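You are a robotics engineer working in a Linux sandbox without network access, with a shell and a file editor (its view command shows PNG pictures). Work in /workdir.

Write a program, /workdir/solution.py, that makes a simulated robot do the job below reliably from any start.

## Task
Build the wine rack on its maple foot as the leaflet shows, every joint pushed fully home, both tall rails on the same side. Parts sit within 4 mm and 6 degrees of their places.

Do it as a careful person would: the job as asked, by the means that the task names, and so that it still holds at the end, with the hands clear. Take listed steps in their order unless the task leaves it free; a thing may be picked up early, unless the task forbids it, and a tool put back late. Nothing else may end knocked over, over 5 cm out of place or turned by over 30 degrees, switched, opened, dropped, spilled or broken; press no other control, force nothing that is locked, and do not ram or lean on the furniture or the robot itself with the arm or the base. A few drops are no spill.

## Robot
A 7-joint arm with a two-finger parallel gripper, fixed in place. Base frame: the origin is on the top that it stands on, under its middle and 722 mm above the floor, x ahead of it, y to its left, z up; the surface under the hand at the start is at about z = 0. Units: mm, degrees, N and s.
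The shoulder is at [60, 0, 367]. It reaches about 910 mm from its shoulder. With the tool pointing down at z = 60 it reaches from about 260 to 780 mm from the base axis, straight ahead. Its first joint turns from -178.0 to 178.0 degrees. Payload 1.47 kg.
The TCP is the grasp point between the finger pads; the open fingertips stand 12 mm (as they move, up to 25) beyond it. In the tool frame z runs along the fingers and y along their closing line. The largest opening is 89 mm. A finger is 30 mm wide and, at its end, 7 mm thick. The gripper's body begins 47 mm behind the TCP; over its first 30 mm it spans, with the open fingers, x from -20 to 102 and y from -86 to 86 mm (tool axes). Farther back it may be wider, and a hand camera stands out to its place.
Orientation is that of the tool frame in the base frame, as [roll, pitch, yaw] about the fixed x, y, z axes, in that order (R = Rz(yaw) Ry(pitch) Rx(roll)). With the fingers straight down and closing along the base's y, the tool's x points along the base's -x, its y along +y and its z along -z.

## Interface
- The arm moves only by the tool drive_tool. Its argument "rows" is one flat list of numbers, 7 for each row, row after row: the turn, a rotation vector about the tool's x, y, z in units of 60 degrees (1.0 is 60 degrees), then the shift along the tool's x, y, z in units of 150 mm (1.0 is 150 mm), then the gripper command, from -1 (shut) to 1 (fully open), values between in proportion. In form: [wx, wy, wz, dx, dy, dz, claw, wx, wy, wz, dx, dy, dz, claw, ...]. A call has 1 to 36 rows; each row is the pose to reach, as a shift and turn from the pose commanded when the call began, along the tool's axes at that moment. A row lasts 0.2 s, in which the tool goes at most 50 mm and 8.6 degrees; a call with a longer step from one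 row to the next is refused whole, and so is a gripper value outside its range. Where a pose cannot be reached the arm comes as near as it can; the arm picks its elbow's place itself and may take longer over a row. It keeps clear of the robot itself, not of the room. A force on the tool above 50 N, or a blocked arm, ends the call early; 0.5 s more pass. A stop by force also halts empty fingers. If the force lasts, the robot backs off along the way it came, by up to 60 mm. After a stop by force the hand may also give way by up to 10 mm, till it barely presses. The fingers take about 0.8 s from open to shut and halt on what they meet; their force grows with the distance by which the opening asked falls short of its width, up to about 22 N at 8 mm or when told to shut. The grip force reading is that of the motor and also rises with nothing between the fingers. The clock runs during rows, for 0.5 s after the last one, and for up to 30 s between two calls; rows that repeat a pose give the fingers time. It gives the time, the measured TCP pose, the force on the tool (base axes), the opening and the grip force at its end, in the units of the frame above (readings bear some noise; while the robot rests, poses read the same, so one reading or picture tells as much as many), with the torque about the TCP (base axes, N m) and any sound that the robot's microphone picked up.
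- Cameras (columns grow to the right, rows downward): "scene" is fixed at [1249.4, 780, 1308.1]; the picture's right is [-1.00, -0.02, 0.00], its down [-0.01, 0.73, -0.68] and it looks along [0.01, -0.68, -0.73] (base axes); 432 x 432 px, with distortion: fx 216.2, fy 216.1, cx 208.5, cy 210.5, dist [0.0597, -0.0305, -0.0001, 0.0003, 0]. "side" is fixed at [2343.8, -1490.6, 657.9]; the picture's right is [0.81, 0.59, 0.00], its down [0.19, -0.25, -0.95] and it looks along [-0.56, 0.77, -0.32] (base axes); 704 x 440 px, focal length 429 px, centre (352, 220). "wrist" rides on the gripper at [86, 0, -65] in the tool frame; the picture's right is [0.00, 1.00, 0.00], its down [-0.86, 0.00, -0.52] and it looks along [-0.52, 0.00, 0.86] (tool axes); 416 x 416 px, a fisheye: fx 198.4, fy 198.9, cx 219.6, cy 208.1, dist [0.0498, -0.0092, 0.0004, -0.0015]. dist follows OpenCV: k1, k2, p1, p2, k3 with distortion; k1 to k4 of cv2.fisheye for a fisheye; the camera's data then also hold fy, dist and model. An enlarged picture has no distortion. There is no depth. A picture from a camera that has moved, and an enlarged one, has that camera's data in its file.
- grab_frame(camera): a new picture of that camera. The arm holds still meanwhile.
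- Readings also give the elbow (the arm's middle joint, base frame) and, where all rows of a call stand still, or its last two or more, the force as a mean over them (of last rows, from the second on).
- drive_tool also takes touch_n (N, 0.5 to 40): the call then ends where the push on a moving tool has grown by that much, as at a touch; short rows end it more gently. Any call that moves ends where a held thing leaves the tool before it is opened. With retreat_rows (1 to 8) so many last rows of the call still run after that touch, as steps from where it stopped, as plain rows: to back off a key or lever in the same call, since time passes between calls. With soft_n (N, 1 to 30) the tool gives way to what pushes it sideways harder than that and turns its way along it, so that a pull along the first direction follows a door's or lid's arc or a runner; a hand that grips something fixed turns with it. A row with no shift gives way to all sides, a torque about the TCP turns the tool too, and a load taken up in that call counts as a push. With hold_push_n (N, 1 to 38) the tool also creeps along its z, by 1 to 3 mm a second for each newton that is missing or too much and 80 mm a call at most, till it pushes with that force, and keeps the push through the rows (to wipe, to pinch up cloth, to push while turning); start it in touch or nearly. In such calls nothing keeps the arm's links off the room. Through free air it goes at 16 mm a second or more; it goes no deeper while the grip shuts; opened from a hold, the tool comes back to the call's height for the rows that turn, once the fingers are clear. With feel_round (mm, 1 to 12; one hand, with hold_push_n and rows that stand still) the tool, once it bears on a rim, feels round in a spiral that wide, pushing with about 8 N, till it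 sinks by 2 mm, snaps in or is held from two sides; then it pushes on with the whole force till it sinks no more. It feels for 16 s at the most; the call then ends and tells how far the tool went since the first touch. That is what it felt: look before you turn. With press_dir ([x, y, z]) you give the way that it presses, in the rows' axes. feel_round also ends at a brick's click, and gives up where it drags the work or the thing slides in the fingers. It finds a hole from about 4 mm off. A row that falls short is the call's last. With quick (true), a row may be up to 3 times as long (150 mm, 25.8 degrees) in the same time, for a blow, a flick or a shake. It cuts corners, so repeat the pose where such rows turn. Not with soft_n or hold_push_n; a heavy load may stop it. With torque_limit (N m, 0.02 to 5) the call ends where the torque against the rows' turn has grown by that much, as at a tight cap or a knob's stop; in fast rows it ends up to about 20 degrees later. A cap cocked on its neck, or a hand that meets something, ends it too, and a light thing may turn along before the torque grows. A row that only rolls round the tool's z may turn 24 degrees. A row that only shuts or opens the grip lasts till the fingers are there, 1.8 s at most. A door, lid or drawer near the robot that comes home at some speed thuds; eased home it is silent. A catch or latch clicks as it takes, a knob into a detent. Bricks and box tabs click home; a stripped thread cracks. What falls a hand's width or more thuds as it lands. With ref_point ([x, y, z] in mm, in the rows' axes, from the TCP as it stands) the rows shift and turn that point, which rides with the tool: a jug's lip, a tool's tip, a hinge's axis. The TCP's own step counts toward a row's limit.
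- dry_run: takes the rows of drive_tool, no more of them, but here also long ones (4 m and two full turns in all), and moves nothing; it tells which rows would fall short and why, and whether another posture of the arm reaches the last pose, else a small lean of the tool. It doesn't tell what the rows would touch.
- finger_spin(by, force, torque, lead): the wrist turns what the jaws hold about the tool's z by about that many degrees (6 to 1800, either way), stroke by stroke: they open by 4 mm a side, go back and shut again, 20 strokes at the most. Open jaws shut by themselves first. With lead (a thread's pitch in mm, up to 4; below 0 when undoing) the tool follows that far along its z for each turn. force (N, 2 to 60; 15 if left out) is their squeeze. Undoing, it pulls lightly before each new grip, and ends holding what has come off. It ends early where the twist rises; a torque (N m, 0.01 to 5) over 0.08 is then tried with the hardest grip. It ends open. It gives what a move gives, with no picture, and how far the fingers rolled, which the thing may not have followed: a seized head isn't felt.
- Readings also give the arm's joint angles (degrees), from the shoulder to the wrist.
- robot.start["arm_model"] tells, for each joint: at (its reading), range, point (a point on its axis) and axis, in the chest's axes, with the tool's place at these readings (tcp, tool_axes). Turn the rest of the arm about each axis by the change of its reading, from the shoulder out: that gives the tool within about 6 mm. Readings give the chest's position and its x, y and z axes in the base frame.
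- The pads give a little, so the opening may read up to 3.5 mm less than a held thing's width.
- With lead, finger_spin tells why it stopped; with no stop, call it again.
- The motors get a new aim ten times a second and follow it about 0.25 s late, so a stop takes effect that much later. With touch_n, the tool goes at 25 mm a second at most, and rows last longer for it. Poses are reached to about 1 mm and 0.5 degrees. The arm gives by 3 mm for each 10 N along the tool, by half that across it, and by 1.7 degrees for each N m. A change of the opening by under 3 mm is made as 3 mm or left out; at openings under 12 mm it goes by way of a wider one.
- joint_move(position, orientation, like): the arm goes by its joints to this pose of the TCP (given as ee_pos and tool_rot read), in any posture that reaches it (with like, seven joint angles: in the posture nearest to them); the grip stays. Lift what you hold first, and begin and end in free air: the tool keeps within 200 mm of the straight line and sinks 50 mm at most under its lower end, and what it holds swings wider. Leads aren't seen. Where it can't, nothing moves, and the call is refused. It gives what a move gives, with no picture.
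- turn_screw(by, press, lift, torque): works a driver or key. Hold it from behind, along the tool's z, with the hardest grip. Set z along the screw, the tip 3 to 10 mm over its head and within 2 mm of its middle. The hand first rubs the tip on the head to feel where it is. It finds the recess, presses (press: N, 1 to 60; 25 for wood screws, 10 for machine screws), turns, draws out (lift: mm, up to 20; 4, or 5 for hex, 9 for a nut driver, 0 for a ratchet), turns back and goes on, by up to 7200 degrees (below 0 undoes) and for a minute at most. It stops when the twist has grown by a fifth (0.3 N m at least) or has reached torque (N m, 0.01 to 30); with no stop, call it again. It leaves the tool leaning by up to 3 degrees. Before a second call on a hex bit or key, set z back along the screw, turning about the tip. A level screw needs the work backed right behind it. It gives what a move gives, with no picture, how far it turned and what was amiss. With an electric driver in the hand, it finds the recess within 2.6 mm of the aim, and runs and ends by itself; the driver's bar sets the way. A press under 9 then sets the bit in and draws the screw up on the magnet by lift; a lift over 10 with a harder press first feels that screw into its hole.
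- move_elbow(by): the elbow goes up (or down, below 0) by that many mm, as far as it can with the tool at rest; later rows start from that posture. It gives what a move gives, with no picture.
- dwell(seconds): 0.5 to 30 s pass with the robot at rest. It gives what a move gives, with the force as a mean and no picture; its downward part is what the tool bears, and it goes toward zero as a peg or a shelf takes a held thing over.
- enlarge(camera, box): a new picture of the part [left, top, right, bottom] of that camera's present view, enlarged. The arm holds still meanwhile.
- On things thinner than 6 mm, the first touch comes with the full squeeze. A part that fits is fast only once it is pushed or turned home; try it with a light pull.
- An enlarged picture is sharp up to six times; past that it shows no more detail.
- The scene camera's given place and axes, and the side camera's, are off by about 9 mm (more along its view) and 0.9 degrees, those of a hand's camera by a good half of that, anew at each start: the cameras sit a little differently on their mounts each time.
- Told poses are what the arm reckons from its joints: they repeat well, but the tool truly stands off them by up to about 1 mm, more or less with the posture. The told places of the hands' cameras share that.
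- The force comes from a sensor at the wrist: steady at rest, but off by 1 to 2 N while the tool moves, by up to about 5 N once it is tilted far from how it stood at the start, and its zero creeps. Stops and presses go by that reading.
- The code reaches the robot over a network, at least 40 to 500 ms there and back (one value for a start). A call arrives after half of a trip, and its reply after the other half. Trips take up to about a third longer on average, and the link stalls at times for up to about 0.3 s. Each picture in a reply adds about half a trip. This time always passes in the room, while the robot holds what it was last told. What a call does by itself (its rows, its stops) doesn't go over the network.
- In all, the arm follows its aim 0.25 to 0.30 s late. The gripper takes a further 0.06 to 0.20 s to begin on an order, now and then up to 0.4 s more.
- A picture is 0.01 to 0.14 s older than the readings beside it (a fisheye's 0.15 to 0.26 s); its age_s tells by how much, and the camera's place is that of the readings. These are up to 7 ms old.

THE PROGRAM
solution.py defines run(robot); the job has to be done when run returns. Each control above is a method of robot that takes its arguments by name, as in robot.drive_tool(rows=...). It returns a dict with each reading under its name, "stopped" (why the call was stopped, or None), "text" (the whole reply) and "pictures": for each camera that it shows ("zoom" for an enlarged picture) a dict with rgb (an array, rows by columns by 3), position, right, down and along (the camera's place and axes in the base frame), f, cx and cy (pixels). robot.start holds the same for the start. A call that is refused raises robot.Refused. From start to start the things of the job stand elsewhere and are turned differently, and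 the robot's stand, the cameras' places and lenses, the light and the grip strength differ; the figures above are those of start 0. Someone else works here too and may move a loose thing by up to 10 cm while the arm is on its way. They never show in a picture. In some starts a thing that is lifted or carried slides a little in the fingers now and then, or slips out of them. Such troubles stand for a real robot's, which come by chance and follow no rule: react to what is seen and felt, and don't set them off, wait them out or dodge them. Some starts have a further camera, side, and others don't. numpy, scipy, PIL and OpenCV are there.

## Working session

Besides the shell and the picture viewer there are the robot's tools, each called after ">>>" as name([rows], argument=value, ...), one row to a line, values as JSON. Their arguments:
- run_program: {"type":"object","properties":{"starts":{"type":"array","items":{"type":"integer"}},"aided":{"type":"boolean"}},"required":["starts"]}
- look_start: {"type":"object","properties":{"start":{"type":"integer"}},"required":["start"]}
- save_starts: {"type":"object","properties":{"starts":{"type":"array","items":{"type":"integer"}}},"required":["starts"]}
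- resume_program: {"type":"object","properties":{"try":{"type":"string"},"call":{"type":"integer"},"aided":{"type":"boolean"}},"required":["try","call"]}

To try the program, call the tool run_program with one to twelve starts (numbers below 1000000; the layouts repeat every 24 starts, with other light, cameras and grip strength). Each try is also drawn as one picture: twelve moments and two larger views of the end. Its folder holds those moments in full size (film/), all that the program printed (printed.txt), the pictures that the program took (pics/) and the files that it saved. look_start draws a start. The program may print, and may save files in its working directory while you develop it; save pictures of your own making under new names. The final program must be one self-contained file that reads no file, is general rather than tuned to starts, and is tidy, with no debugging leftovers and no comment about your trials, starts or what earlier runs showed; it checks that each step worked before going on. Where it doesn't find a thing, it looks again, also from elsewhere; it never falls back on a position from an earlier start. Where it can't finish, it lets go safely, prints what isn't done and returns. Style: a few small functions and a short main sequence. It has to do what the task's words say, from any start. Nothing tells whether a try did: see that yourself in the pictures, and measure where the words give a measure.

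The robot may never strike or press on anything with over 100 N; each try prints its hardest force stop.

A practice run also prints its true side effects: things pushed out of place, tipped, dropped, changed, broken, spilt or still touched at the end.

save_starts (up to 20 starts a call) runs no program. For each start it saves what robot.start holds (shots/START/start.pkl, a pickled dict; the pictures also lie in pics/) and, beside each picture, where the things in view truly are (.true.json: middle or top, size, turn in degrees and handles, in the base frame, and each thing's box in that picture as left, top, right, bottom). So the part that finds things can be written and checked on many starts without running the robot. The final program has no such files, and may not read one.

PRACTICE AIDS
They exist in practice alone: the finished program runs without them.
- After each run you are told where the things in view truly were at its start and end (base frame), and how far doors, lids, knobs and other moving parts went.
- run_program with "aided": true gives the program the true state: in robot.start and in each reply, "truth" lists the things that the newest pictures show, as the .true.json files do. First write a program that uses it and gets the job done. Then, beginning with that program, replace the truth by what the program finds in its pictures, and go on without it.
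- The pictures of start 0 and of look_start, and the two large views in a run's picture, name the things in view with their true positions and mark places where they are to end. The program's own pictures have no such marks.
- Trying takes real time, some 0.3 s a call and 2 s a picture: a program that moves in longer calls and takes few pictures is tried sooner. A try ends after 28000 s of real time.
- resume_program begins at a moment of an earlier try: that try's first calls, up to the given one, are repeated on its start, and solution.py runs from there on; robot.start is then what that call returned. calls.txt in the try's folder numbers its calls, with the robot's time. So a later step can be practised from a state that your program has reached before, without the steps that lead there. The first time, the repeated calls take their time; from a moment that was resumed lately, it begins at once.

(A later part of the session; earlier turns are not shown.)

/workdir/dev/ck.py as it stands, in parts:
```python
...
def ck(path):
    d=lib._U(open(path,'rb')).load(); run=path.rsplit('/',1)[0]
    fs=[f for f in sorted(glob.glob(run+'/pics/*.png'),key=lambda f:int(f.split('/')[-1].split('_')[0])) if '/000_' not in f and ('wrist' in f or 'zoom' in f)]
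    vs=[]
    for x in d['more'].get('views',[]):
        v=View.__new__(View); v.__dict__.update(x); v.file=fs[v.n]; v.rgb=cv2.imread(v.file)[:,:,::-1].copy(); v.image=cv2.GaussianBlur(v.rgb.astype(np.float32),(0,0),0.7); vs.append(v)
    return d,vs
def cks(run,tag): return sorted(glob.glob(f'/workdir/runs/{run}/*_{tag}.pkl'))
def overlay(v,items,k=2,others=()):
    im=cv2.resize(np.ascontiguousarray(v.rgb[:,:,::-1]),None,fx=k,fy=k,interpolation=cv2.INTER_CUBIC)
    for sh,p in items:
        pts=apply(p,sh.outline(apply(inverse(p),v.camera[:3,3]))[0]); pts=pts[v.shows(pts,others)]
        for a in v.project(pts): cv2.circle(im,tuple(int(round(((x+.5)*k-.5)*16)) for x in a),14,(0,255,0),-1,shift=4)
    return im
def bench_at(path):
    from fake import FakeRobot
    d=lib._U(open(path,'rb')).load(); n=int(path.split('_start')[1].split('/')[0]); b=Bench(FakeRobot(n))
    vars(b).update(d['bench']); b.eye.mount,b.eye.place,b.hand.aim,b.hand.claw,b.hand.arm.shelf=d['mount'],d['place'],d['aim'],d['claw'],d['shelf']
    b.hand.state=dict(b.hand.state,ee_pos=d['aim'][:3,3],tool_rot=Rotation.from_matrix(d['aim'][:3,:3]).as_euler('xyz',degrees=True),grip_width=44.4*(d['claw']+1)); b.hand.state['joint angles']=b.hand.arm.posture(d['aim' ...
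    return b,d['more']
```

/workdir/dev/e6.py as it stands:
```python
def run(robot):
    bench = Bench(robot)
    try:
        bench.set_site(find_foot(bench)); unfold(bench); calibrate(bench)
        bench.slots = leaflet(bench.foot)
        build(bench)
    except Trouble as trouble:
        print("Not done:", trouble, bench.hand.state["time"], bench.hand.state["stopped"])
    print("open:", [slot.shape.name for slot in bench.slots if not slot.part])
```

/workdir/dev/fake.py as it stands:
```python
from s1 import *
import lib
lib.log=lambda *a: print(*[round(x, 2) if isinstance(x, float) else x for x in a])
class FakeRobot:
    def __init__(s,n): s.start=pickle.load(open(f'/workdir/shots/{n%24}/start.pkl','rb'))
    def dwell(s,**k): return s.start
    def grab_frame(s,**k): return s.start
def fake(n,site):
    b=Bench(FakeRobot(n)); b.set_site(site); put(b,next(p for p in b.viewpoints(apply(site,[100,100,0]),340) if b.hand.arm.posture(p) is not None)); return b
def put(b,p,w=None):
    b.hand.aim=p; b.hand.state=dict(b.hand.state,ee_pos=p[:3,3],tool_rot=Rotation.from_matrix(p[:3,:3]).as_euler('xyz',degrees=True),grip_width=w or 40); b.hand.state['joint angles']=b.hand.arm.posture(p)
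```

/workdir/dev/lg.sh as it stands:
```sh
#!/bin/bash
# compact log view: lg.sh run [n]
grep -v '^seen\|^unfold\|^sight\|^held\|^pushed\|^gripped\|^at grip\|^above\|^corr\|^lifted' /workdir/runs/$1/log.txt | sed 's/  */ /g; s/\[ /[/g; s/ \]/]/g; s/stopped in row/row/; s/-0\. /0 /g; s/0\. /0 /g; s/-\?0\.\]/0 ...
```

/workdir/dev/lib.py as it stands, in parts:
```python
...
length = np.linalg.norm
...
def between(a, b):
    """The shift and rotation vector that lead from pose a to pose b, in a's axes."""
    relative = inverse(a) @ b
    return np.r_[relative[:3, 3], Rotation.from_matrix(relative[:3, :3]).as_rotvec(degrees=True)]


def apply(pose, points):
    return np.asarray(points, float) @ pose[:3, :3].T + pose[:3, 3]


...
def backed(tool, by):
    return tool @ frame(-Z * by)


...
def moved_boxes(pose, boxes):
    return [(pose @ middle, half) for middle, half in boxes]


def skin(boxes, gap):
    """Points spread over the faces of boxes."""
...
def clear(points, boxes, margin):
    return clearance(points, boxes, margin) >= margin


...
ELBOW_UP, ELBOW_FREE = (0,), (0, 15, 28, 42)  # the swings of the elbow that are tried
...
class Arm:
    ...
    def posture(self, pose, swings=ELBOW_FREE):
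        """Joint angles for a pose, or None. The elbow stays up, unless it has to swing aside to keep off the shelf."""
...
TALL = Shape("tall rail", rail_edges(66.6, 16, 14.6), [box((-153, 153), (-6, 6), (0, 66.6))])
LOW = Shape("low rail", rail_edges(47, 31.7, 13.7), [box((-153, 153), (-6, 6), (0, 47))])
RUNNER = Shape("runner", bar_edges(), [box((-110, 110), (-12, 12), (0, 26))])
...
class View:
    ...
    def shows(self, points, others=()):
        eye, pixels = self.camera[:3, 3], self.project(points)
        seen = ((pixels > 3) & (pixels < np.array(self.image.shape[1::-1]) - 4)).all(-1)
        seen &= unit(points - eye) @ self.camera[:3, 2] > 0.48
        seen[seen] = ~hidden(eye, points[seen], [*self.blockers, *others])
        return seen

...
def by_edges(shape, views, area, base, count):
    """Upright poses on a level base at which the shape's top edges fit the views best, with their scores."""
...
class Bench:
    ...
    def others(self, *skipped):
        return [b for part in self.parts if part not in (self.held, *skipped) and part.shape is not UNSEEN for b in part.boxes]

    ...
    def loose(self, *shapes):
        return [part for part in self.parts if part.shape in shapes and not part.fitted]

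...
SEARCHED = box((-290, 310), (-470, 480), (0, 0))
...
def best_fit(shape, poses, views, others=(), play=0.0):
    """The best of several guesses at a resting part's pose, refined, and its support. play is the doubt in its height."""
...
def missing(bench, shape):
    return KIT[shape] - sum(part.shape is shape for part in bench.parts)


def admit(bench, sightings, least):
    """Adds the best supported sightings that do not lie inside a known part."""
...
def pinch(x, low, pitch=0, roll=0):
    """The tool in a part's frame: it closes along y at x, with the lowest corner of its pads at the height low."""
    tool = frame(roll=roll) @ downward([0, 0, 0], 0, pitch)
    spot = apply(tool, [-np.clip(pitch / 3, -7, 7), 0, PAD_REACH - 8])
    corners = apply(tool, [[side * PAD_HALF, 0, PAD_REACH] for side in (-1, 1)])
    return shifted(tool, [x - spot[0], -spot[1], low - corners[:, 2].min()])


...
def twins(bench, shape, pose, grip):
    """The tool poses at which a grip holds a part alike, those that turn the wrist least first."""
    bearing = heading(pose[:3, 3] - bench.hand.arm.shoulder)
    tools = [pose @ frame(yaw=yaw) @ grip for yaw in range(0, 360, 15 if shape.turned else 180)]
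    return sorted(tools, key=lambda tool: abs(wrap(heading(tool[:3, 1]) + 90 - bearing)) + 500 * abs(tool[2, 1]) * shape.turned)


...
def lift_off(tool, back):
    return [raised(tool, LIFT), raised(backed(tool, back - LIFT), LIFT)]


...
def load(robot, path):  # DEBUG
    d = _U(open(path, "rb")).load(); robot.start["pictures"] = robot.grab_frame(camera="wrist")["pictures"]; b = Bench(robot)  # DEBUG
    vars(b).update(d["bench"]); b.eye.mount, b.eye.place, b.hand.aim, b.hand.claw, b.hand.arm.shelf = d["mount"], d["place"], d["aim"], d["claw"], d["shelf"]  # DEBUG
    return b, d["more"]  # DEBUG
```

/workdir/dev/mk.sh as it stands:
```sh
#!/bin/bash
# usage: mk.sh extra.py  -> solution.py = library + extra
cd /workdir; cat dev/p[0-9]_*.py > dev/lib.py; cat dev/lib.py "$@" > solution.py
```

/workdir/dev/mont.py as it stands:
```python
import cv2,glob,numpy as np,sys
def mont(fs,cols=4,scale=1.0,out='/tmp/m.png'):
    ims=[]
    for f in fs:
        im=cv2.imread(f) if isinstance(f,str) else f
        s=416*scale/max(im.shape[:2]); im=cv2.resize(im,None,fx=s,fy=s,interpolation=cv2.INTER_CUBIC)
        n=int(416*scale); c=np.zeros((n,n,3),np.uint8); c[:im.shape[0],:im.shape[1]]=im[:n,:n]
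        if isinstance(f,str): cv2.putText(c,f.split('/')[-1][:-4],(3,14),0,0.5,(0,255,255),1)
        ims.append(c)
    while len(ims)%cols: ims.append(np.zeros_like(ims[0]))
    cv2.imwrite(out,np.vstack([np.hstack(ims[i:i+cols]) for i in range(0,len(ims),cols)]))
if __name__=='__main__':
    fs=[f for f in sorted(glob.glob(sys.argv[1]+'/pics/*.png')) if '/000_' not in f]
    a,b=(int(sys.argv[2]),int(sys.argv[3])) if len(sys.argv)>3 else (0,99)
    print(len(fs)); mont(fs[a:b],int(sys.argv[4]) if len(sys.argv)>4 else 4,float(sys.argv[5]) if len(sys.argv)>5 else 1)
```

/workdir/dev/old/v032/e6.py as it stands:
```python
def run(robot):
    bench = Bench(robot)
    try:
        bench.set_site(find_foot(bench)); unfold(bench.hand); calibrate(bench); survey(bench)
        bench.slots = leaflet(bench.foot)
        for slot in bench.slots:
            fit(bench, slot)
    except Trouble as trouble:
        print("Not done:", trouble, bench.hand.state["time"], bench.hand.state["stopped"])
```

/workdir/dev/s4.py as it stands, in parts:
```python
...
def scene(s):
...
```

>>> run_program(starts=[0,1,2,5,7,8])

```text
start 0: the program ran to its end; ended at 1282 s after 756 calls; force stops 0; side effects: none; picture: runs/041_start0/film.png
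truly, at the start (base frame, mm): tall notched rail middle [375.0, -585.0, 45.0], turned 180.0 degrees; low scalloped rail middle [375.0, -641.0, 35.0], turned 180.0 degrees; notched maple runner middle [346.0, -203.0, 25.0], turned -91.0 degrees; tall notched rail middle [375.0, -697.0, 45.0], turned 180.0 degrees; low scalloped rail middle [375.0, -753.0, 35.0], turned 180.0 degrees; notched maple runner middle [375.0, -143.0, 25.0], turned 90.0 degrees; turned walnut post middle [480.0, -22.0, 89.0], turned 90.0 degrees; red finial middle [249.0, -63.0, 27.0], turned 15.0 degrees; turned walnut post middle [410.0, -22.0, 89.0], turned 90.0 degrees; red finial middle [526.0, -158.0, 27.0], turned -174.0 degrees; turned walnut post middle [340.0, -22.0, 89.0], turned 90.0 degrees; turned walnut post middle [270.0, -22.0, 89.0], turned 90.0 degrees; red finial middle [156.0, -116.0, 12.0], turned 25.0 degrees; wine rack leaflet middle [38.0, -415.0, 133.0], turned 107.0 degrees; maple rack foot middle [345.0, -390.0, 25.0], turned 90.0 degrees
truly, at the end (base frame, mm): tall notched rail middle [405.0, -389.0, 45.0], turned 90.0 degrees; low scalloped rail middle [284.0, -389.0, 35.0], turned 90.0 degrees; notched maple runner middle [345.0, -519.0, 146.0], turned -90.0 degrees; tall notched rail middle [405.0, -389.0, 166.0], turned -90.0 degrees; low scalloped rail middle [285.0, -389.0, 156.0], turned -90.0 degrees; notched maple runner middle [345.0, -259.0, 146.0], turned 90.0 degrees; turned walnut post middle [438.0, -520.0, 97.0], turned 31.0 degrees; turned walnut post middle [438.0, -260.0, 97.0], turned 75.0 degrees; turned walnut post middle [252.0, -519.0, 97.0], turned 31.0 degrees; red finial middle [438.0, -259.0, 174.0], turned 146.0 degrees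; turned walnut post middle [252.0, -259.0, 97.0], turned 30.0 degrees; red finial middle [376.0, -110.0, 24.0], turned -106.0 degrees; wine rack parts board middle [375.0, -390.0, 15.0], turned 90.0 degrees; maple rack foot middle [345.0, -389.0, 25.0], turned 90.0 degrees
Trying again: there is no clear way
Trying again: there is no clear way
Trying again: a finial is not where it was
Trying again: there is no clear way
Trying again: there is no clear way
Trying again: there is no clear way
Trying again: a finial is not where it was
Trying again: a finial is not where it was
Trying again: a finial is not where it was
Trying again: a finial is not where it was
open: ['finial']

start 1: the program ran to its end; ended at 9 s after 4 calls; force stops 0; side effects: none; picture: runs/041_start1/film.png
truly, at the start (base frame, mm): tall notched rail middle [679.0, -148.0, 45.0], turned -135.0 degrees; low scalloped rail middle [755.0, -185.0, 35.0], turned -135.0 degrees; notched maple runner middle [587.0, 159.0, 25.0], turned -143.0 degrees; tall notched rail middle [758.0, -228.0, 45.0], turned -135.0 degrees; low scalloped rail middle [798.0, -267.0, 35.0], turned -135.0 degrees; notched maple runner middle [365.0, 99.0, 25.0], turned 125.0 degrees; turned walnut post middle [355.0, 324.0, 89.0], turned 135.0 degrees; red finial middle [440.0, 287.0, 27.0], turned 121.0 degrees; turned walnut post middle [305.0, 274.0, 89.0], turned 135.0 degrees; red finial middle [247.0, 153.0, 27.0], turned 56.0 degrees; turned walnut post middle [256.0, 225.0, 89.0], turned 135.0 degrees; red finial middle [300.0, 180.0, 27.0], turned 135.0 degrees; turned walnut post middle [206.0, 175.0, 89.0], turned 135.0 degrees; red finial middle [274.0, 105.0, 27.0], turned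 53.0 degrees; maple rack foot middle [520.0, -32.0, 25.0], turned 135.0 degrees; wine rack parts board middle [541.0, -11.0, 15.0], turned 135.0 degrees
truly, at the end (base frame, mm): tall notched rail middle [679.0, -148.0, 45.0], turned -135.0 degrees; low scalloped rail middle [755.0, -185.0, 35.0], turned -135.0 degrees; notched maple runner middle [587.0, 159.0, 25.0], turned -143.0 degrees; tall notched rail middle [758.0, -228.0, 45.0], turned -135.0 degrees; low scalloped rail middle [798.0, -267.0, 35.0], turned -135.0 degrees; notched maple runner middle [365.0, 99.0, 25.0], turned 125.0 degrees; turned walnut post middle [355.0, 324.0, 89.0], turned 135.0 degrees; red finial middle [440.0, 287.0, 27.0], turned 121.0 degrees; turned walnut post middle [305.0, 274.0, 89.0], turned 135.0 degrees; red finial middle [247.0, 153.0, 27.0], turned 56.0 degrees; turned walnut post middle [256.0, 225.0, 89.0], turned 135.0 degrees; red finial middle [300.0, 180.0, 27.0], turned 135.0 degrees; turned walnut post middle [206.0, 175.0, 89.0], turned 135.0 degrees; red finial middle [274.0, 105.0, 27.0], turned 53.0 degrees; maple rack foot middle [520.0, -32.0, 25.0], turned 135.0 degrees; wine rack parts board middle [541.0, -11.0, 15.0], turned 135.0 degrees
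Not done: the arm cannot unfold 8.9 None
open: []

start 2: the program ran to its end; ended at 792 s after 462 calls; force stops 0; side effects: wr body1 is still touched; picture: runs/041_start2/film.png
truly, at the start (base frame, mm): tall notched rail middle [375.0, -585.0, 45.0], turned 180.0 degrees; low scalloped rail middle [375.0, -641.0, 35.0], turned 180.0 degrees; notched maple runner middle [375.0, -200.0, 25.0], turned 90.0 degrees; tall notched rail middle [375.0, -697.0, 45.0], turned 180.0 degrees; low scalloped rail middle [375.0, -753.0, 35.0], turned 180.0 degrees; notched maple runner middle [375.0, -143.0, 25.0], turned 90.0 degrees; turned walnut post middle [480.0, -22.0, 89.0], turned 90.0 degrees; red finial middle [522.0, -10.0, 27.0], turned -174.0 degrees; turned walnut post middle [410.0, -22.0, 89.0], turned 90.0 degrees; red finial middle [239.0, -179.0, 27.0], turned 2.0 degrees; turned walnut post middle [340.0, -22.0, 89.0], turned 90.0 degrees; red finial middle [386.0, -71.0, 27.0], turned 140.0 degrees; turned walnut post middle [270.0, -22.0, 89.0], turned 90.0 degrees; red finial middle [281.0, 22.0, 15.0], turned -147.0 degrees; maple rack foot middle [345.0, -390.0, 25.0], turned 90.0 degrees; wine rack parts board middle [375.0, -390.0, 15.0], turned 90.0 degrees
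truly, at the end (base frame, mm): tall notched rail middle [394.0, -373.0, 45.0], turned 88.0 degrees; low scalloped rail middle [274.0, -369.0, 35.0], turned -92.0 degrees; notched maple runner middle [329.0, -501.0, 146.0], turned 88.0 degrees; tall notched rail middle [394.0, -373.0, 166.0], turned -92.0 degrees; low scalloped rail middle [348.0, -208.0, 457.0], turned 89.0 degrees; notched maple runner middle [337.0, -241.0, 146.0], turned 88.0 degrees; turned walnut post middle [422.0, -504.0, 97.0], turned 29.0 degrees; red finial middle [522.0, 2.0, 27.0], turned -176.0 degrees; turned walnut post middle [431.0, -244.0, 97.0], turned 43.0 degrees; turned walnut post middle [236.0, -498.0, 97.0], turned 28.0 degrees; red finial middle [384.0, -54.0, 27.0], turned 139.0 degrees; turned walnut post middle [245.0, -238.0, 97.0], turned 29.0 degrees; red finial middle [282.0, 41.0, 15.0], turned -159.0 degrees
Trying again: no low rail is to be had
Trying again: no low rail is to be had
Trying again: no low rail is to be had
Trying again: no low rail is to be had
Trying again: the rack is not where it was
Trying again: the rack is not where it was
Trying again: there is no clear way
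Trying again: there is no clear way
open: ['low rail', 'finial', 'finial', 'finial', 'finial']

start 5: the program ran to its end; ended at 133 s after 100 calls; force stops 0; side effects: wr body0 is still touched; picture: runs/041_start5/film.png
truly, at the start (base frame, mm): tall notched rail middle [608.0, -78.0, 45.0], turned -135.0 degrees; low scalloped rail middle [648.0, -117.0, 35.0], turned -135.0 degrees; notched maple runner middle [336.0, 195.0, 25.0], turned 135.0 degrees; tall notched rail middle [687.0, -157.0, 45.0], turned -135.0 degrees; low scalloped rail middle [727.0, -197.0, 35.0], turned -135.0 degrees; notched maple runner middle [296.0, 235.0, 25.0], turned 135.0 degrees; turned walnut post middle [284.0, 395.0, 89.0], turned 135.0 degrees; red finial middle [505.0, 226.0, 27.0], turned 180.0 degrees; turned walnut post middle [235.0, 345.0, 89.0], turned 135.0 degrees; red finial middle [313.0, 430.0, 27.0], turned -68.0 degrees; turned walnut post middle [185.0, 296.0, 89.0], turned 135.0 degrees; red finial middle [457.0, 255.0, 27.0], turned -15.0 degrees; turned walnut post middle [136.0, 246.0, 89.0], turned 135.0 degrees; red finial middle [419.0, 337.0, 27.0], turned 86.0 degrees; wine rack parts board middle [470.0, 60.0, 15.0], turned 135.0 degrees; maple rack foot middle [449.0, 39.0, 25.0], turned 135.0 degrees
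truly, at the end (base frame, mm): tall notched rail middle [491.0, 82.0, 45.0], turned 135.0 degrees; low scalloped rail middle [524.0, -5.0, 238.0], turned -133.0 degrees; notched maple runner middle [336.0, 195.0, 25.0], turned 135.0 degrees; tall notched rail middle [687.0, -157.0, 45.0], turned -135.0 degrees; low scalloped rail middle [727.0, -197.0, 35.0], turned -135.0 degrees; notched maple runner middle [296.0, 235.0, 25.0], turned 135.0 degrees; turned walnut post middle [284.0, 395.0, 89.0], turned 135.0 degrees; red finial middle [505.0, 226.0, 27.0], turned 180.0 degrees; turned walnut post middle [235.0, 345.0, 89.0], turned 135.0 degrees; red finial middle [313.0, 430.0, 27.0], turned -68.0 degrees; turned walnut post middle [185.0, 296.0, 89.0], turned 135.0 degrees; red finial middle [457.0, 255.0, 27.0], turned -15.0 degrees; turned walnut post middle [136.0, 246.0, 89.0], turned 135.0 degrees; red finial middle [419.0, 337.0, 27.0], turned 86.0 degrees; maple rack foot middle [449.0, 39.0, 25.0], turned 135.0 degrees; wine rack parts board middle [470.0, 60.0, 15.0], turned 135.0 degrees
Trying again: there is no clear way
Trying again: there is no clear way
Trying again: there is no clear way
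Trying again: there is no clear way
Trying again: there is no clear way
Trying again: there is no clear way
Trying again: there is no clear way
Trying again: there is no clear way
open: ['low rail', 'post', 'post', 'post', 'post', 'runner', 'runner', 'tall rail', 'low rail', 'finial', 'finial', 'finial', 'finial']

start 7: the program ran to its end; ended at 762 s after 539 calls; force stops 0; side effects: none; picture: runs/041_start7/film.png
truly, at the start (base frame, mm): tall notched rail middle [679.0, -148.0, 45.0], turned -135.0 degrees; low scalloped rail middle [718.0, -188.0, 35.0], turned -135.0 degrees; notched maple runner middle [407.0, 124.0, 25.0], turned 135.0 degrees; tall notched rail middle [758.0, -228.0, 45.0], turned -135.0 degrees; low scalloped rail middle [798.0, -267.0, 35.0], turned -135.0 degrees; notched maple runner middle [366.0, 164.0, 25.0], turned 135.0 degrees; turned walnut post middle [355.0, 324.0, 89.0], turned 135.0 degrees; red finial middle [541.0, 153.0, 27.0], turned -122.0 degrees; turned walnut post middle [305.0, 274.0, 89.0], turned 135.0 degrees; red finial middle [305.0, -21.0, 15.0], turned 134.0 degrees; turned walnut post middle [256.0, 225.0, 89.0], turned 135.0 degrees; red finial middle [385.0, 292.0, 27.0], turned -176.0 degrees; turned walnut post middle [206.0, 175.0, 89.0], turned 135.0 degrees; red finial middle [255.0, 58.0, 27.0], turned -164.0 degrees
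truly, at the end (base frame, mm): tall notched rail middle [562.0, 11.0, 45.0], turned 135.0 degrees; low scalloped rail middle [477.0, -75.0, 35.0], turned 135.0 degrees; notched maple runner middle [612.0, -124.0, 146.0], turned 135.0 degrees; tall notched rail middle [562.0, 10.0, 166.0], turned -45.0 degrees; low scalloped rail middle [478.0, -75.0, 156.0], turned -45.0 degrees; notched maple runner middle [428.0, 59.0, 146.0], turned 135.0 degrees; turned walnut post middle [678.0, -58.0, 97.0], turned 90.0 degrees; red finial middle [678.0, -58.0, 174.0], turned -111.0 degrees; turned walnut post middle [493.0, 125.0, 97.0], turned 104.0 degrees; turned walnut post middle [546.0, -190.0, 97.0], turned 76.0 degrees; red finial middle [546.0, -190.0, 174.0], turned -117.0 degrees; turned walnut post middle [362.0, -6.0, 97.0], turned 91.0 degrees; red finial middle [362.0, -6.0, 174.0], turned 90.0 degrees; maple rack foot middle [519.0, -32.0, 25.0], turned 135.0 degrees; wine rack parts board middle [541.0, -11.0, 15.0], turned 135.0 degrees; wine rack leaflet middle [278.0, -240.0, 133.0], turned 133.0 degrees
Trying again: a finial is not where it was
Trying again: a finial is not where it was
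Trying again: there is no clear way
Trying again: a finial is not where it was
open: []

start 8: the program ran to its end; ended at 1204 s after 873 calls; force stops 0; side effects: none; picture: runs/041_start8/film.png
truly, at the start (base frame, mm): tall notched rail middle [375.0, -585.0, 45.0], turned 180.0 degrees; low scalloped rail middle [372.0, -670.0, 35.0], turned 0.0 degrees; notched maple runner middle [375.0, -200.0, 25.0], turned 90.0 degrees; tall notched rail middle [375.0, -697.0, 45.0], turned 180.0 degrees; low scalloped rail middle [375.0, -753.0, 35.0], turned -180.0 degrees; notched maple runner middle [446.0, -95.0, 25.0], turned -85.0 degrees; turned walnut post middle [480.0, -22.0, 89.0], turned 90.0 degrees; red finial middle [261.0, -97.0, 27.0], turned 147.0 degrees; turned walnut post middle [410.0, -22.0, 89.0], turned 90.0 degrees; red finial middle [515.0, -259.0, 27.0], turned -152.0 degrees; turned walnut post middle [340.0, -22.0, 89.0], turned 90.0 degrees; turned walnut post middle [270.0, -22.0, 89.0], turned 90.0 degrees; red finial middle [203.0, -99.0, 15.0], turned 104.0 degrees; wine rack leaflet middle [17.0, -475.0, 133.0], turned 90.0 degrees; maple rack foot middle [345.0, -390.0, 25.0], turned 90.0 degrees
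truly, at the end (base frame, mm): tall notched rail middle [403.0, -389.0, 45.0], turned 90.0 degrees; low scalloped rail middle [283.0, -389.0, 35.0], turned -90.0 degrees; notched maple runner middle [343.0, -259.0, 146.0], turned 90.0 degrees; tall notched rail middle [404.0, -388.0, 166.0], turned -90.0 degrees; low scalloped rail middle [284.0, -389.0, 156.0], turned -90.0 degrees; notched maple runner middle [344.0, -519.0, 146.0], turned -90.0 degrees; turned walnut post middle [437.0, -518.0, 97.0], turned 31.0 degrees; turned walnut post middle [436.0, -258.0, 97.0], turned 75.0 degrees; red finial middle [437.0, -518.0, 174.0], turned -178.0 degrees; turned walnut post middle [251.0, -519.0, 97.0], turned 31.0 degrees; red finial middle [375.0, -108.0, 24.0], turned -109.0 degrees; turned walnut post middle [250.0, -259.0, 97.0], turned 30.0 degrees; maple rack foot middle [343.0, -388.0, 25.0], turned 90.0 degrees; wine rack parts board middle [374.0, -390.0, 15.0], turned 90.0 degrees
Trying again: there is no clear way
Trying again: a finial is not where it was
Trying again: there is no clear way
Trying again: a finial is not where it was
Trying again: there is no clear way
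Trying again: there is no clear way
Trying again: there is no clear way
Trying again: there is no clear way
Trying again: there is no clear way
open: ['finial']
```

```bash
cd /workdir/dev; grep -h REFUSED ../runs/041_start*/log.txt | cut -c1-150 | sort | uniq -c | sort -rn | head -8; echo; grep -h REFUSED ../runs/041_start1/log.txt | cut -c1-400;  ./lg.sh 041_start5 12 330 | head -6
```

```text
     14 REFUSED it found no way there; nothing moved [ 12.1  41.2  -1.5  74.5 -20.2 108.4 142.7] [-21.47  34.62   0.53  85.81  28.64  69.99 -72.45]
      4 REFUSED it found no way there; nothing moved [ -57.5    8.5    4.3   87.    25.3  123.9 -133.9] [-12.39  18.56  -0.19 123.44  -5.88  78.38 170.  ]
      2 REFUSED it found no way there; nothing moved [-27.2  11.    0.6 152.9  68.3   7.1 -94. ] [-33.45   1.66  -0.01 113.86  -5.27  98.18 144.91]
      2 REFUSED it found no way there; nothing moved [-23.2   2.1  -6.3 120.8   0.3  58.4 -14.4] [-10.79  -1.98   0.04 175.65  72.52   9.89  37.25]
      2 REFUSED it found no way there; nothing moved [-19.2  34.7   0.6 108.2  -0.3  61.1  -0.4] [ -7.05  54.24  -0.47  92.76 -19.98  95.78 167.76]
      2 REFUSED it found no way there; nothing moved [-18.   34.8  -0.9 108.    0.7  61.2  -0.4] [ -7.05  54.24  -0.47  92.76 -19.98  95.78 167.76]
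      2 REFUSED it found no way there; nothing moved [-18.   34.3   1.4 109.   -0.8  60.8   0.2] [ -7.01  54.26  -0.47  92.77 -20.    95.74 167.74]
      2 REFUSED it found no way there; nothing moved [-16.9  39.1   0.2 101.6  -0.3  68.5  -0.5] [ -2.11  45.94  -0.6  106.06 -27.64  84.17 164.98]

REFUSED it found no way there; nothing moved [-95.8 -51.   70.9 123.4  48.4  84.1 132.3] [-52.1 -53.1  70.8 123.1  50.1  86.  130.9]
REFUSED it found no way there; nothing moved [12.1 41.2 -1.5 74.5 -20.2 108.4 142.7] [-21.47 34.62 0.53 85.81 28.64 69.99 -72.45]
REFUSED it found no way there; nothing moved [12.1 41.2 -1.5 74.5 -20.2 108.4 142.7] [-21.47 34.62 0.53 85.81 28.64 69.99 -72.45]
TROUBLE there is no clear way 121.4 None
REFUSED it found no way there; nothing moved [12.1 41.2 -1.5 74.5 -20.2 108.4 142.7] [-21.47 34.62 0.53 85.81 28.64 69.99 -72.45]
REFUSED it found no way there; nothing moved [12.1 41.2 -1.5 74.5 -20.2 108.4 142.7] [-21.47 34.62 0.53 85.81 28.64 69.99 -72.45]
TROUBLE there is no clear way 121.4 None
```

```bash
cd /workdir/dev; ./lg.sh 041_start2 400 150 | grep -n "=====\|-----\|TROUBLE\|posture" | cut -c1-150 | tail -24
```

```text
3:===== tall rail [375.3 -584.26 45.3] True [0 0 -55.1 0 0 0] (np.int64(28), 55) (np.int64(28), 55) 74.6
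10:----- finial [238.17 -175.4 27.] True [0 0 -27.5 0 0 45.] (np.int64(40), 35) (np.int64(40), 55) 122.7
13:===== low rail [370.88 -639.28 35.5] True [-45.73 -3.04 -47.24 -9.69 34.91 -3.05] (np.int64(28), 55) (np.int64(28), 55) 185.2
20:===== post [481.02 -20.94 89.] True [0 0 -139.5 0 0 0] (np.int64(26), 55) (np.int64(26), 55) 234.3
26:===== post [410.9 -20.9 89.] True [-0.54 0.14 -142.55 -1.96 -14.91 -14.91] (np.int64(26), 55) (np.int64(26), 55) 268.6
32:===== post [340.84 -20.4 89.] True [2.19 0 -143.72 0 -30 0] (np.int64(26), 55) (np.int64(26), 55) 301.8
38:===== post [271.11 -19.63 89.] True [6.72 0 -142.93 0 -45. 0] (np.int64(26), 55) (np.int64(26), 55) 336.2
44:===== runner [376.38 -199.3 25.] True [0 0 -28.5 0 0 0] (np.int64(40), 55) (np.int64(40), 55) 371.2
50:===== runner [376.65 -142.32 25.] True [-0.56 0 -31.55 0 -15. 0] (np.int64(40), 55) (np.int64(40), 55) 408.3
56:===== tall rail [375.31 -695.75 45.3] True [-45.73 0 -59.27 0 35. 0] (np.int64(28), 55) (np.int64(28), 55) 445.4
64:TROUBLE no low rail is to be had 486.3 None
65:TROUBLE no low rail is to be had 523.5 None
66:TROUBLE no low rail is to be had 560.3 None
67:TROUBLE no low rail is to be had 598.7 None
68:===== low rail [376.02 -751.77 35.5] True [-44.19 -7.24 -53.23 -23.45 29.56 -6.28] (np.int64(36), 55) (np.int64(36), 55) 638.5
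73:TROUBLE the rack is not where it was 671.5 None
75:===== low rail [378.49 -149.51 35.5] True [-3.73 0 -47.67 0 35. 0] (np.int64(28), 55) (np.int64(28), 55) 741.0
80:TROUBLE the rack is not where it was 775.6 None
83:TROUBLE there is no clear way 788.6 None
86:TROUBLE there is no clear way 788.6 None
```

```bash
cd /workdir/dev; ./lg.sh 041_start2 400 130 | sed -n '3,19p;56,73p'; grep -n "^seen low" ../runs/041_start2/log.txt | cut -c1-140; grep -A3 "=====.*638.5" ../runs/041_start2/log.txt | grep "gripped\|lifted"
```

```text
===== tall rail [375.3 -584.26 45.3] True [0 0 -55.1 0 0 0] (np.int64(28), 55) (np.int64(28), 55) 74.6
inspect tall rail [0.56 -0.11 0.28 0 -0.06 -0.06] 0.96
in hand [-0.01 0.49 -1.03 -0.04 -0.01 0.02] 0.91 [0 0.48 -1.03 -0.04 -0.05 0.03] 0.91 12.0
support foot [-0.24 -0.02 -0.18 0.08 0.02 -0.01] 0.96
entered [-0.02 -0.4 0.52 0.16 -0.19 -0.06] [1.2 0.1 -1.1] None
down 0.48 [0.58 -0.2 -0.48 0.06 -0.09 0.04] [-0.7 0.6 0.1] 12.0 row 1: 
verify [-0.01 -0.13 0.87 0.05 -0.06 0.04] 0.92 [0.9221556886227545, 0.8757763975155279, 0.7453416149068323]
----- finial [238.17 -175.4 27.] True [0 0 -27.5 0 0 45.] (np.int64(40), 35) (np.int64(40), 55) 122.7
inspect finial [-0.22 -2.62 -0.16 0 0 0] 0.93
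set down [0.15 -0.24 -29.8 0 0.1 0.07] [0.1 0.1 0.3]
===== low rail [370.88 -639.28 35.5] True [-45.73 -3.04 -47.24 -9.69 34.91 -3.05] (np.int64(28), 55) (np.int64(28), 55) 185.2
inspect low rail [-0.51 -1.78 0.6 0 -0.28 -0.12] 0.92
in hand [0.18 0.02 0.28 0.01 0.01 -0.05] 0.97 [-0.09 0.04 0.78 0.01 0.25 -0.06] 0.97 12.0
support foot [0.69 -1.37 0.36 -0.01 0 0.03] 0.94
entered [0.79 1.08 -0.6 -0.11 -0.01 0.04] [2.5 -0.3 0.4] None
down -0.55 [-0.4 -0.21 0.39 -0.07 0.39 0.12] [0.6 -0.9 -0.1] 12.0 row 1: 
verify [-0.2 -0.5 0.56 0.06 0.04 -0.05] 0.98 [0.9754601226993865, 0.7878787878787878, 0.5816993464052288]
===== tall rail [375.31 -695.75 45.3] True [-45.73 0 -59.27 0 35. 0] (np.int64(28), 55) (np.int64(28), 55) 445.4
inspect tall rail [-1.09 -2.01 1.05 0 -0.27 -0.08] 0.96
in hand [-1.17 0.19 -0.1 -0.02 -0.03 -0.32] 0.95 [-1.14 0.17 -0.17 -0.02 -0.15 -0.3] 0.95 12.0
support runner [0.15 -0.85 0.03 0 0 0.09] 0.88
support runner [0.8 -0.53 -0.63 0 -0.01 -0.02] 0.99
entered [-0.34 0.08 -0.22 -0.05 0.13 -0.12] [0 -1. -1.] None
down 0.99 [-0.42 0.38 -1.5 -0.05 0.23 -0.12] [-0.2 -0.5 0.4] 12.0 row 1: 
verify [-0.44 0.11 0.75 -0.1 -0.23 -0.01] 0.98 [0.9808917197452229, 0.89171974522293, 0.8300653594771242]
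TROUBLE no low rail is to be had 486.3 None
TROUBLE no low rail is to be had 523.5 None
TROUBLE no low rail is to be had 560.3 None
TROUBLE no low rail is to be had 598.7 None
===== low rail [376.02 -751.77 35.5] True [-44.19 -7.24 -53.23 -23.45 29.56 -6.28] (np.int64(36), 55) (np.int64(36), 55) 638.5
inspect low rail [-0.09 -0.77 -1.25 0 -0.21 -0.57] 0.78
in hand [-1.55 0.32 -0.15 0.01 0 0.08] 0.76 [-2.01 0.29 -3.13 0.02 -0.78 0.09] 0.84 12.0
support runner [-2.01 -0.32 -0.19 0 0 -0.06] 0.32
support runner [-0.5 1.03 0.15 0 0 -0.14] 0.26
TROUBLE the rack is not where it was 671.5 None
42:seen low rail [  26.43 -250.11    0.      0.      0.      0.06] [ 370.88 -639.28   12.  ] 0.79
142:seen low rail [  32.21 -362.57    0.      0.      0.      0.1 ] [ 376.02 -751.77   12.  ] 0.76
156:seen low rail [ 31.26 239.7    0.     0.     0.     0.22] [ 378.49 -149.51   12.  ] 0.84
gripped 15.6 27.9 [-2.5 11.3  5.6]
lifted 12.0 [ 3.6 -3.2  5.7] None 665.5
```

```bash
cd /workdir/dev; for s in 0 7 8; do grep -A3 "===== low rail" ../runs/041_start$s/log.txt | grep "gripped\|lifted\|=====" | sed 's/  */ /g' | cut -c1-110| tail -3; done; cat > t14.py <<'E'
from s4 import *
for s in (0,7):
    b=scene(s); part=max(b.loose(LOW),key=lambda p:length(p.middle)); a=b.hand.arm
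    for j4 in (32,27):
        a.low[3]=j4; out=[]
        for x,pitch in ((0,0),(42,0),(-42,0),(-42,30),(-42,35),(-42,45),(-42,55),(0,45)):
            def ok(roll):
                for sg in (1,-1):
                    for t in twins(b,LOW,part.pose,pinch(x,27,pitch,sg*roll)):
                        if all(a.posture(p,ELBOW_UP) is not None for p in [t,backed(t,55),*lift_off(t,55)]): return True
            out.append((x,pitch,next((r for r in range(0,31) if ok(r)),None)))
        print(s,j4,out)
E
python t14.py; python - <<'E'
import pickle; d=pickle.load(open('/workdir/shots/0/start.pkl','rb')); print(d['arm_model']['range'])
E
```

```text
===== low rail [ 374.44 -752.15 35.5 ] True [-44.19 -5.5 -54.31 -17.59 29.75 -4.71] (np.int64(33), 55) (np.int
gripped 14.7 22.3 [-1.2 8.6 3.8]
lifted 12.0 [ 0.3 0.3 -0.6] None 456.7
===== low rail [ 797.57 -266.65 35.5 ] True [-45.73 -3.04 -39.24 -9.69 34.91 -3.05] (np.int64(28), 35) (np.int
gripped 12.0 25.5 [-4.1 1.7 1.3]
lifted 12.0 [ 0. -0.7 -1.8] None 511.4
===== low rail [ 375.33 -752.77 35.5 ] True [-44.19 -5.5 -54.31 -17.59 29.75 -4.71] (np.int64(33), 55) (np.int
gripped 12.7 28.3 [-2.3 15. 5.3]
lifted 12.1 [ 0.5 0.9 -0.8] None 613.7
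0 32 [(0, 0, 28), (42, 0, 22), (-42, 0, 22), (-42, 30, 16), (-42, 35, 16), (-42, 45, 19), (-42, 55, 25), (0, 45, 23)]
0 27 [(0, 0, 28), (42, 0, 22), (-42, 0, 22), (-42, 30, 15), (-42, 35, 15), (-42, 45, 18), (-42, 55, 24), (0, 45, 22)]
7 32 [(0, 0, 18), (42, 0, 13), (-42, 0, 13), (-42, 30, 5), (-42, 35, 4), (-42, 45, 4), (-42, 55, 6), (0, 45, 7)]
7 27 [(0, 0, 17), (42, 0, 12), (-42, 0, 12), (-42, 30, 4), (-42, 35, 4), (-42, 45, 4), (-42, 55, 5), (0, 45, 7)]
[[-175.0, 175.0], [-116.0, 118.0], [-175.0, 175.0], [-3.0, 181.0], [-175.0, 175.0], [-95.0, 178.0], [-175.0, 175.0]]
```

```bash
cd /workdir/dev; awk '$2>636 && $2<673' ../runs/041_start2/calls.txt | tr '\n' ';'; echo; grep "^lifted\|^gripped" ../runs/041_start2/log.txt | sed 's/  */ /g' | tail -8; cat > e11.py <<'E'
def run(robot):
    s = robot.dwell(seconds=0.5); print(s["ee_pos"], s["tool_rot"], s["ft_force"], s["moment"], s["grip_width"], s["joint angles"])
    robot.grab_frame(camera="wrist"); robot.grab_frame(camera="scene")
E
./mk.sh dev/e11.py
```

```text
390 637.2 s joint_move;391 638.5 s dwell;392 638.8 s grab_frame;393 648.8 s drive_tool;394 652.3 s joint_move;395 654.5 s joint_move;396 655.8 s dwell;397 656.1 s enlarge;398 656.6 s enlarge;399 658.6 s drive_tool;400 661.4 s drive_tool;401 663.7 s drive_tool;402 665.5 s drive_tool;403 668.8 s joint_move;404 670.2 s joint_move;405 671.5 s dwell;406 671.8 s enlarge;407 672.3 s enlarge;408 672.7 s enlarge;
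gripped 23.9 27.8 [ 0.5 -0.5 0.1]
lifted 23.9 [ 0.4 -0.5 -0.8] None 427.2
gripped 12.0 27.8 [ 0.7 -0.9 0.2]
lifted 12.0 [ 0.2 -0.7 -1.1] None 464.0
gripped 15.6 27.9 [-2.5 11.3 5.6]
lifted 12.0 [ 3.6 -3.2 5.7] None 665.5
gripped 12.0 27.4 [ 0.4 -0.7 0. ]
lifted 12.0 [ 0.5 -0.7 -1.1] None 764.1
```

>>> resume_program(try="041_start2", call=402)

```text
start 2: the program ran to its end; ended at 668 s after 3 calls; force stops 0; side effects: wr body1 is still touched; picture: runs/042_start2/film.png
truly, at the start (base frame, mm): tall notched rail middle [375.0, -585.0, 45.0], turned 180.0 degrees; low scalloped rail middle [375.0, -641.0, 35.0], turned 180.0 degrees; notched maple runner middle [375.0, -200.0, 25.0], turned 90.0 degrees; tall notched rail middle [375.0, -697.0, 45.0], turned 180.0 degrees; low scalloped rail middle [375.0, -753.0, 35.0], turned 180.0 degrees; notched maple runner middle [375.0, -143.0, 25.0], turned 90.0 degrees; turned walnut post middle [480.0, -22.0, 89.0], turned 90.0 degrees; red finial middle [522.0, -10.0, 27.0], turned -174.0 degrees; turned walnut post middle [410.0, -22.0, 89.0], turned 90.0 degrees; red finial middle [239.0, -179.0, 27.0], turned 2.0 degrees; turned walnut post middle [340.0, -22.0, 89.0], turned 90.0 degrees; red finial middle [386.0, -71.0, 27.0], turned 140.0 degrees; turned walnut post middle [270.0, -22.0, 89.0], turned 90.0 degrees; red finial middle [281.0, 22.0, 15.0], turned -147.0 degrees; maple rack foot middle [345.0, -390.0, 25.0], turned 90.0 degrees; wine rack parts board middle [375.0, -390.0, 15.0], turned 90.0 degrees
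truly, at the end (base frame, mm): tall notched rail middle [394.0, -373.0, 45.0], turned 88.0 degrees; low scalloped rail middle [274.0, -369.0, 35.0], turned -92.0 degrees; notched maple runner middle [329.0, -501.0, 146.0], turned 88.0 degrees; tall notched rail middle [394.0, -373.0, 166.0], turned -92.0 degrees; low scalloped rail middle [358.0, -745.0, 83.0], turned 179.0 degrees; notched maple runner middle [337.0, -241.0, 146.0], turned 88.0 degrees; turned walnut post middle [422.0, -504.0, 97.0], turned 29.0 degrees; turned walnut post middle [431.0, -244.0, 97.0], turned 43.0 degrees; red finial middle [344.0, -598.0, 24.0], turned 3.0 degrees; turned walnut post middle [236.0, -498.0, 97.0], turned 28.0 degrees; turned walnut post middle [245.0, -238.0, 97.0], turned 29.0 degrees; maple rack foot middle [333.0, -371.0, 25.0], turned 88.0 degrees; wine rack parts board middle [363.0, -373.0, 15.0], turned 88.0 degrees; wine rack leaflet middle [3.0, -417.0, 133.0], turned 101.0 degrees
[315.3, -732.4, 112.1] [152.9, -27.3, 12.5] [0.0, -0.5, -0.7] [0.07, 0.05, 0.07] 12.0 [-74.0, 63.1, 0.1, 65.8, 50.3, 29.4, -119.8]
```

```bash
cd /workdir/dev; export OMP_NUM_THREADS=1 OPENBLAS_NUM_THREADS=1; ./mk.sh dev/e6.py; cat > t15.py <<'E'
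from ck import *
def one(path):
    b,_=bench_at(path); d,vs=ck(path); known=[p for p in b.parts if not p.fitted]; b.parts=b.rack
    area=moved_boxes(b.site,[SEARCHED])[0]; out=[]; t=time.time()
    C=[(sh,*best_fit(sh,[p],vs,b.others()),sc) for sh in (TALL,LOW,RUNNER) if missing(b,sh) for p,sc in by_edges(sh,vs,area,12,5)]
    lib.log=lambda *a:None
    admit(b,[c[:3] for c in C],0.8)
    for sh,p,s,sc in C:
        core=apply(p,np.outer([-0.5,-0.25,0,0.25,0.5],X*sh.skin[:,0].max())+Z*sh.height*0.7)
        if any(q.pose is p for q in b.parts): out.append(f"{sh.name[0].upper()}{s:.2f}")
        elif clear(core,b.others(),2):
            s2=best_fit(sh,[p],vs,b.others())[1]
            if s2>0.4: out.append(f"{sh.name[0]}{between(b.site,p)[[0,1,5]].round()}{s:.2f}>{s2:.2f}")
    return path[14:]+' '+' '.join(out)+f' {time.time()-t:.0f}s'
from multiprocessing import Pool
fs=sorted(glob.glob('/workdir/runs/041_start2/*_survey.pkl'))+[sorted(glob.glob(r+'/*_survey.pkl'))[0] for r in sorted(glob.glob('/workdir/runs/040_*'))]
with Pool(2) as P:
    for r in P.imap(one,fs): print(r)
E
python t15.py 2>&1 | sed 's/  */ /g' | cut -c1-220
```

```text
041_start2/0074.6_survey.pkl T0.84 T0.90 l[ 32. -362. 0.]0.75>0.77 l[ 31. -249. 0.]0.74>0.74 l[ 32. -368. 4.]0.44>0.46 l[ -52. -369. 10.]0.41>0.41 R0.93 R0.91 6s
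041_start2/0185.2_survey.pkl T0.83 l[ 32. -362. 0.]0.72>0.74 l[ 26. -250. 0.]0.79>0.79 R0.93 R0.90 6s
041_start2/0523.5_survey.pkl l[ 32. -362. 0.]0.74>0.74 l[ 32. -369. 4.]0.43>0.43 l[ 31. -355. 4.]0.50>0.48 2s
041_start2/0560.3_survey.pkl l[ 32. -363. 0.]0.71>0.72 l[ 31. -370. 177.]0.40>0.42 l[ 31. -355. 4.]0.54>0.51 l[ 36. -374. 0.]0.42>0.44 2s
041_start2/0598.7_survey.pkl l[ 32. -363. 0.]0.73>0.73 l[ 31. -354. 4.]0.47>0.46 l[ -53. -363. 0.]0.59>0.59 2s
041_start2/0638.5_survey.pkl l[ 32. -363. 0.]0.76>0.76 l[ 33. -369. 4.]0.43>0.44 l[ 32. -356. 4.]0.49>0.49 2s
041_start2/0741.0_survey.pkl L0.84 l[-266. 85. 26.]0.43>0.44 l[-262. 68. 19.]0.41>0.41 3s
040_start0/0078.7_survey.pkl T0.90 T0.94 L0.89 L0.86 R0.96 R0.95 6s
040_start17/0066.4_survey.pkl T0.88 T0.93 L0.88 L0.83 R0.95 R0.96 6s
040_start25/0076.0_survey.pkl T0.93 T0.93 L0.93 L0.90 R0.97 R0.98 7s
040_start26/0105.4_survey.pkl T0.91 T0.94 L0.84 L0.91 l[ 32. -350. 0.]0.51>0.51 R0.95 R0.96 6s
040_start43/0083.8_survey.pkl T0.91 T0.89 L0.83 L0.84 R0.96 6s
040_start46/0069.1_survey.pkl T0.89 T0.94 L0.89 L0.84 R0.97 R0.97 6s
040_start55/0075.9_survey.pkl T0.94 T0.91 L0.87 L0.87 R0.99 R0.99 6s
040_start79/0070.3_survey.pkl T0.89 T0.93 L0.86 L0.86 R0.95 R0.97 6s
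```

```bash
cd /workdir/dev; for s in 0 7; do ./lg.sh 041_start$s 400 200 | awk '/== finial|-- finial/{f=1} f' | grep -v "^in hand\|^support\|^down\|^verify" | sed 's/np.int64//g; s/it found no way there; nothing moved//' | cut -c1-135 | uniq | tail -$((s==0?36:22)); echo; done
```

```text
TROUBLE a finial is not where it was 751.9 None
----- finial [407.71 -64.64 23.71] False [-17.71 0.32 -15.9 -81.48 54.37 -71.32] ((49), 55) ((49), 55) 787.4
inspect finial [-0.03 -0.03 0.57 0.7 0.97 0] 0.94
set down [-0.54 0.02 0.78 -0.11 -0.14 0.27] [-0.1 0.6 1.1]
----- finial [466.63 -138.95 23.67] False [-19.22 0 -23.24 0 60 0] ((40), 55) ((40), 55) 856.2
inspect finial [0.48 -0.14 -0.34 -2.02 -0.51 0] 0.93
REFUSED  [-7.2 33.8 -1.9 111.5 -18.7 59. -24.2] [-2.15 45.92 -0.59 106.03 -27.61 84.22 164.99]
TROUBLE there is no clear way 873.8 None
set down [0.33 0.29 0.4 -0.04 -0.1 -0.25] [-0.5 0.9 1.3]
----- finial [466.28 -137.15 23.77] False [-19.04 0 -21.95 0 65. 0] ((40), 55) ((40), 55) 919.6
inspect finial [0.56 0.03 -1.19 1.98 -0.59 0] 0.93
REFUSED  [-18. 34.8 -0.9 108. 0.7 61.2 -0.4] [-7.05 54.24 -0.47 92.76 -19.98 95.78 167.76]
TROUBLE there is no clear way 938.7 None
set down [0.86 -0.28 0.53 -0.24 0.2 -0.08] [-0.2 0.6 0.8]
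----- finial [466.39 -136.9 23.76] False [-19.04 0 -21.95 0 65. 0] ((40), 55) ((40), 55) 983.8
inspect finial [0.5 0.56 -1.1 2.73 -0.58 0] 0.93
REFUSED  [-19.2 34.7 0.6 108.2 -0.3 61.1 -0.4] [-7.05 54.24 -0.47 92.76 -19.98 95.78 167.76]
TROUBLE there is no clear way 1001.6 None
set down [-0.17 0.07 0.79 -0.04 0.1 -0.08] [-0.3 0.6 0.7]
----- finial [466.93 -138.64 24.08] False [-15.5 0 -15.09 48.61 79.78 48.89] ((49), 55) ((49), 55) 1045.4
inspect finial [0.72 16.09 8.63 65.88 -0.22 -0.43] 0.94
----- finial [465. -137.2 23.47] False [-15.5 -0.02 -15.15 -2.56 89.43 -2.44] ((49), 55) ((49), 55) 1055.4
inspect finial [0.54 0.08 -0.33 -0.13 -0.51 0] 0.94
set down [0.01 0.43 0.8 -0.14 0.05 -0.16] [-0.5 0.7 0.8]
===== finial [369.24 -107.38 27.] True [1.97 -1.14 -31.67 9.16 34.19 -29.05] ((40), 55) ((40), 55) 1115.7
inspect finial [10.12 -14.7 12.27 -92.88 50.23 92.95] 0.38
TROUBLE a finial is not where it was 1127.9 None
===== finial [369.48 -107.59 27.] True [1.97 -1.14 -31.67 9.16 34.19 -29.05] ((40), 55) ((40), 55) 1167.0
inspect finial [1.34 -13.41 11.5 -69.85 69.29 69.48] 0.32
TROUBLE a finial is not where it was 1178.6 None
===== finial [369.53 -107.39 27.] True [0.19 -0.69 -30.93 -40.96 31.43 98.89] ((40), 55) ((30), 55) 1219.3
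inspect finial [-8.77 7.38 12.01 27.65 87.12 -27.51] 0.46
TROUBLE a finial is not where it was 1231.5 None
===== finial [368.04 -106.86 27.] True [0.19 -0.69 -30.93 -40.96 31.43 98.89] ((40), 55) ((30), 55) 1269.2
inspect finial [13.54 13.05 11.78 96.94 46.1 -96.95] 0.48
TROUBLE a finial is not where it was 1281.2 None

===== tall rail [758.08 -227.34 45.3] True [0.56 0 -58.15 0 15. 0] ((28), 55) ((28), 55) 465.4
inspect tall rail [0.24 -0.2 0.57 0 -0.13 -0.07] 0.97
entered [-0.29 -0.26 0.11 0.07 0.1 0.15] [1. -0.1 -1.9] None
===== low rail [797.57 -266.65 35.5] True [-45.73 -3.04 -39.24 -9.69 34.91 -3.05] ((28), 35) ((28), 55) 498.2
inspect low rail [-0.47 -0.08 0.42 0 -0.01 -0.27] 0.89
entered [0.15 -0.22 -0.18 0.22 -0.26 0] [1.4 0.8 -1.9] None
===== finial [541.52 153.38 27.] True [-0.54 0.31 -31.15 -5.24 -19.54 -29.69] ((40), 55) ((40), 55) 530.5
inspect finial [-0.9 0.19 -0.2 0 0 0] 0.94
===== finial [711.39 -179.79 27.] True [0 0 -27.5 0 0 15.] ((40), 55) ((34), 55) 558.7
inspect finial [-1.66 1.63 -0.02 0 0 0] 0.93
===== finial [385.51 293.04 27.] True [0 0 -27.5 0 0 30] ((40), 55) ((40), 55) 586.0
inspect finial [-0.12 -0.5 -0.27 0 0 0] 0.93
===== finial [254. 58.39 27.] True [-0.4 0.11 -29.73 -1.31 -9.94 -14.96] ((40), 55) ((40), 55) 615.1
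inspect finial [0.27 -0.07 -0.55 0 0 0] 0.93
REFUSED  [129.8 22.6 -98.5 169.4 47.5 34.3 -30.6] [137.16 48.39 -110.12 165.62 51.89 62.37 -37.24]
TROUBLE there is no clear way 642.8 None
set down [0.39 0.6 0.78 -0.07 -0.1 0.16] [0.5 0.1 0.4]
===== finial [427.47 232.51 27.] True [-3.6 0.97 -31.67 4.58 34.8 -14.53] ((40), 55) ((40), 55) 685.2
inspect finial [10.09 -11.99 11.85 -99.39 43.74 99.03] 0.45
TROUBLE a finial is not where it was 696.6 None
===== finial [427.3 232.5 27.] True [-6.72 0 -30.93 0 45. 0] ((40), 55) ((30), 55) 727.3
inspect finial [0.03 -0.33 -0.08 0 0 0] 0.82
```

```bash
cd /workdir/dev; export OMP_NUM_THREADS=1 OPENBLAS_NUM_THREADS=1; cat > t16.py <<'E'
from ck import *
ims=[]
for run,ts in (('041_start0',(1127,1231,1055)),('041_start7',(696,738,627))):
    fs=cks(run,'inspect')
    for t in ts:
        f=min(fs,key=lambda f:abs(float(f.split('/')[-1][:6])-t)); d,vs=ck(f); p=d['more']['part']
        im=overlay(vs[0],[(p.shape,p.pose)],1); ims.append(cv2.resize(im,(330,330))); print(f[-30:],im.shape,vs[0].shows(apply(p.pose,p.shape.skin)).mean())
cv2.imwrite('/tmp/m.png',np.vstack([np.hstack(ims[:3]),np.hstack(ims[3:])]))
E
python t16.py
```

```text
/041_start0/1127.9_inspect.pkl (416, 416, 3) 1.0
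/041_start0/1231.5_inspect.pkl (416, 416, 3) 1.0
/041_start0/1055.4_inspect.pkl (416, 416, 3) 1.0
/041_start7/0696.6_inspect.pkl (416, 416, 3) 1.0
/041_start7/0739.4_inspect.pkl (416, 416, 3) 1.0
/041_start7/0635.5_inspect.pkl (416, 416, 3) 1.0
```

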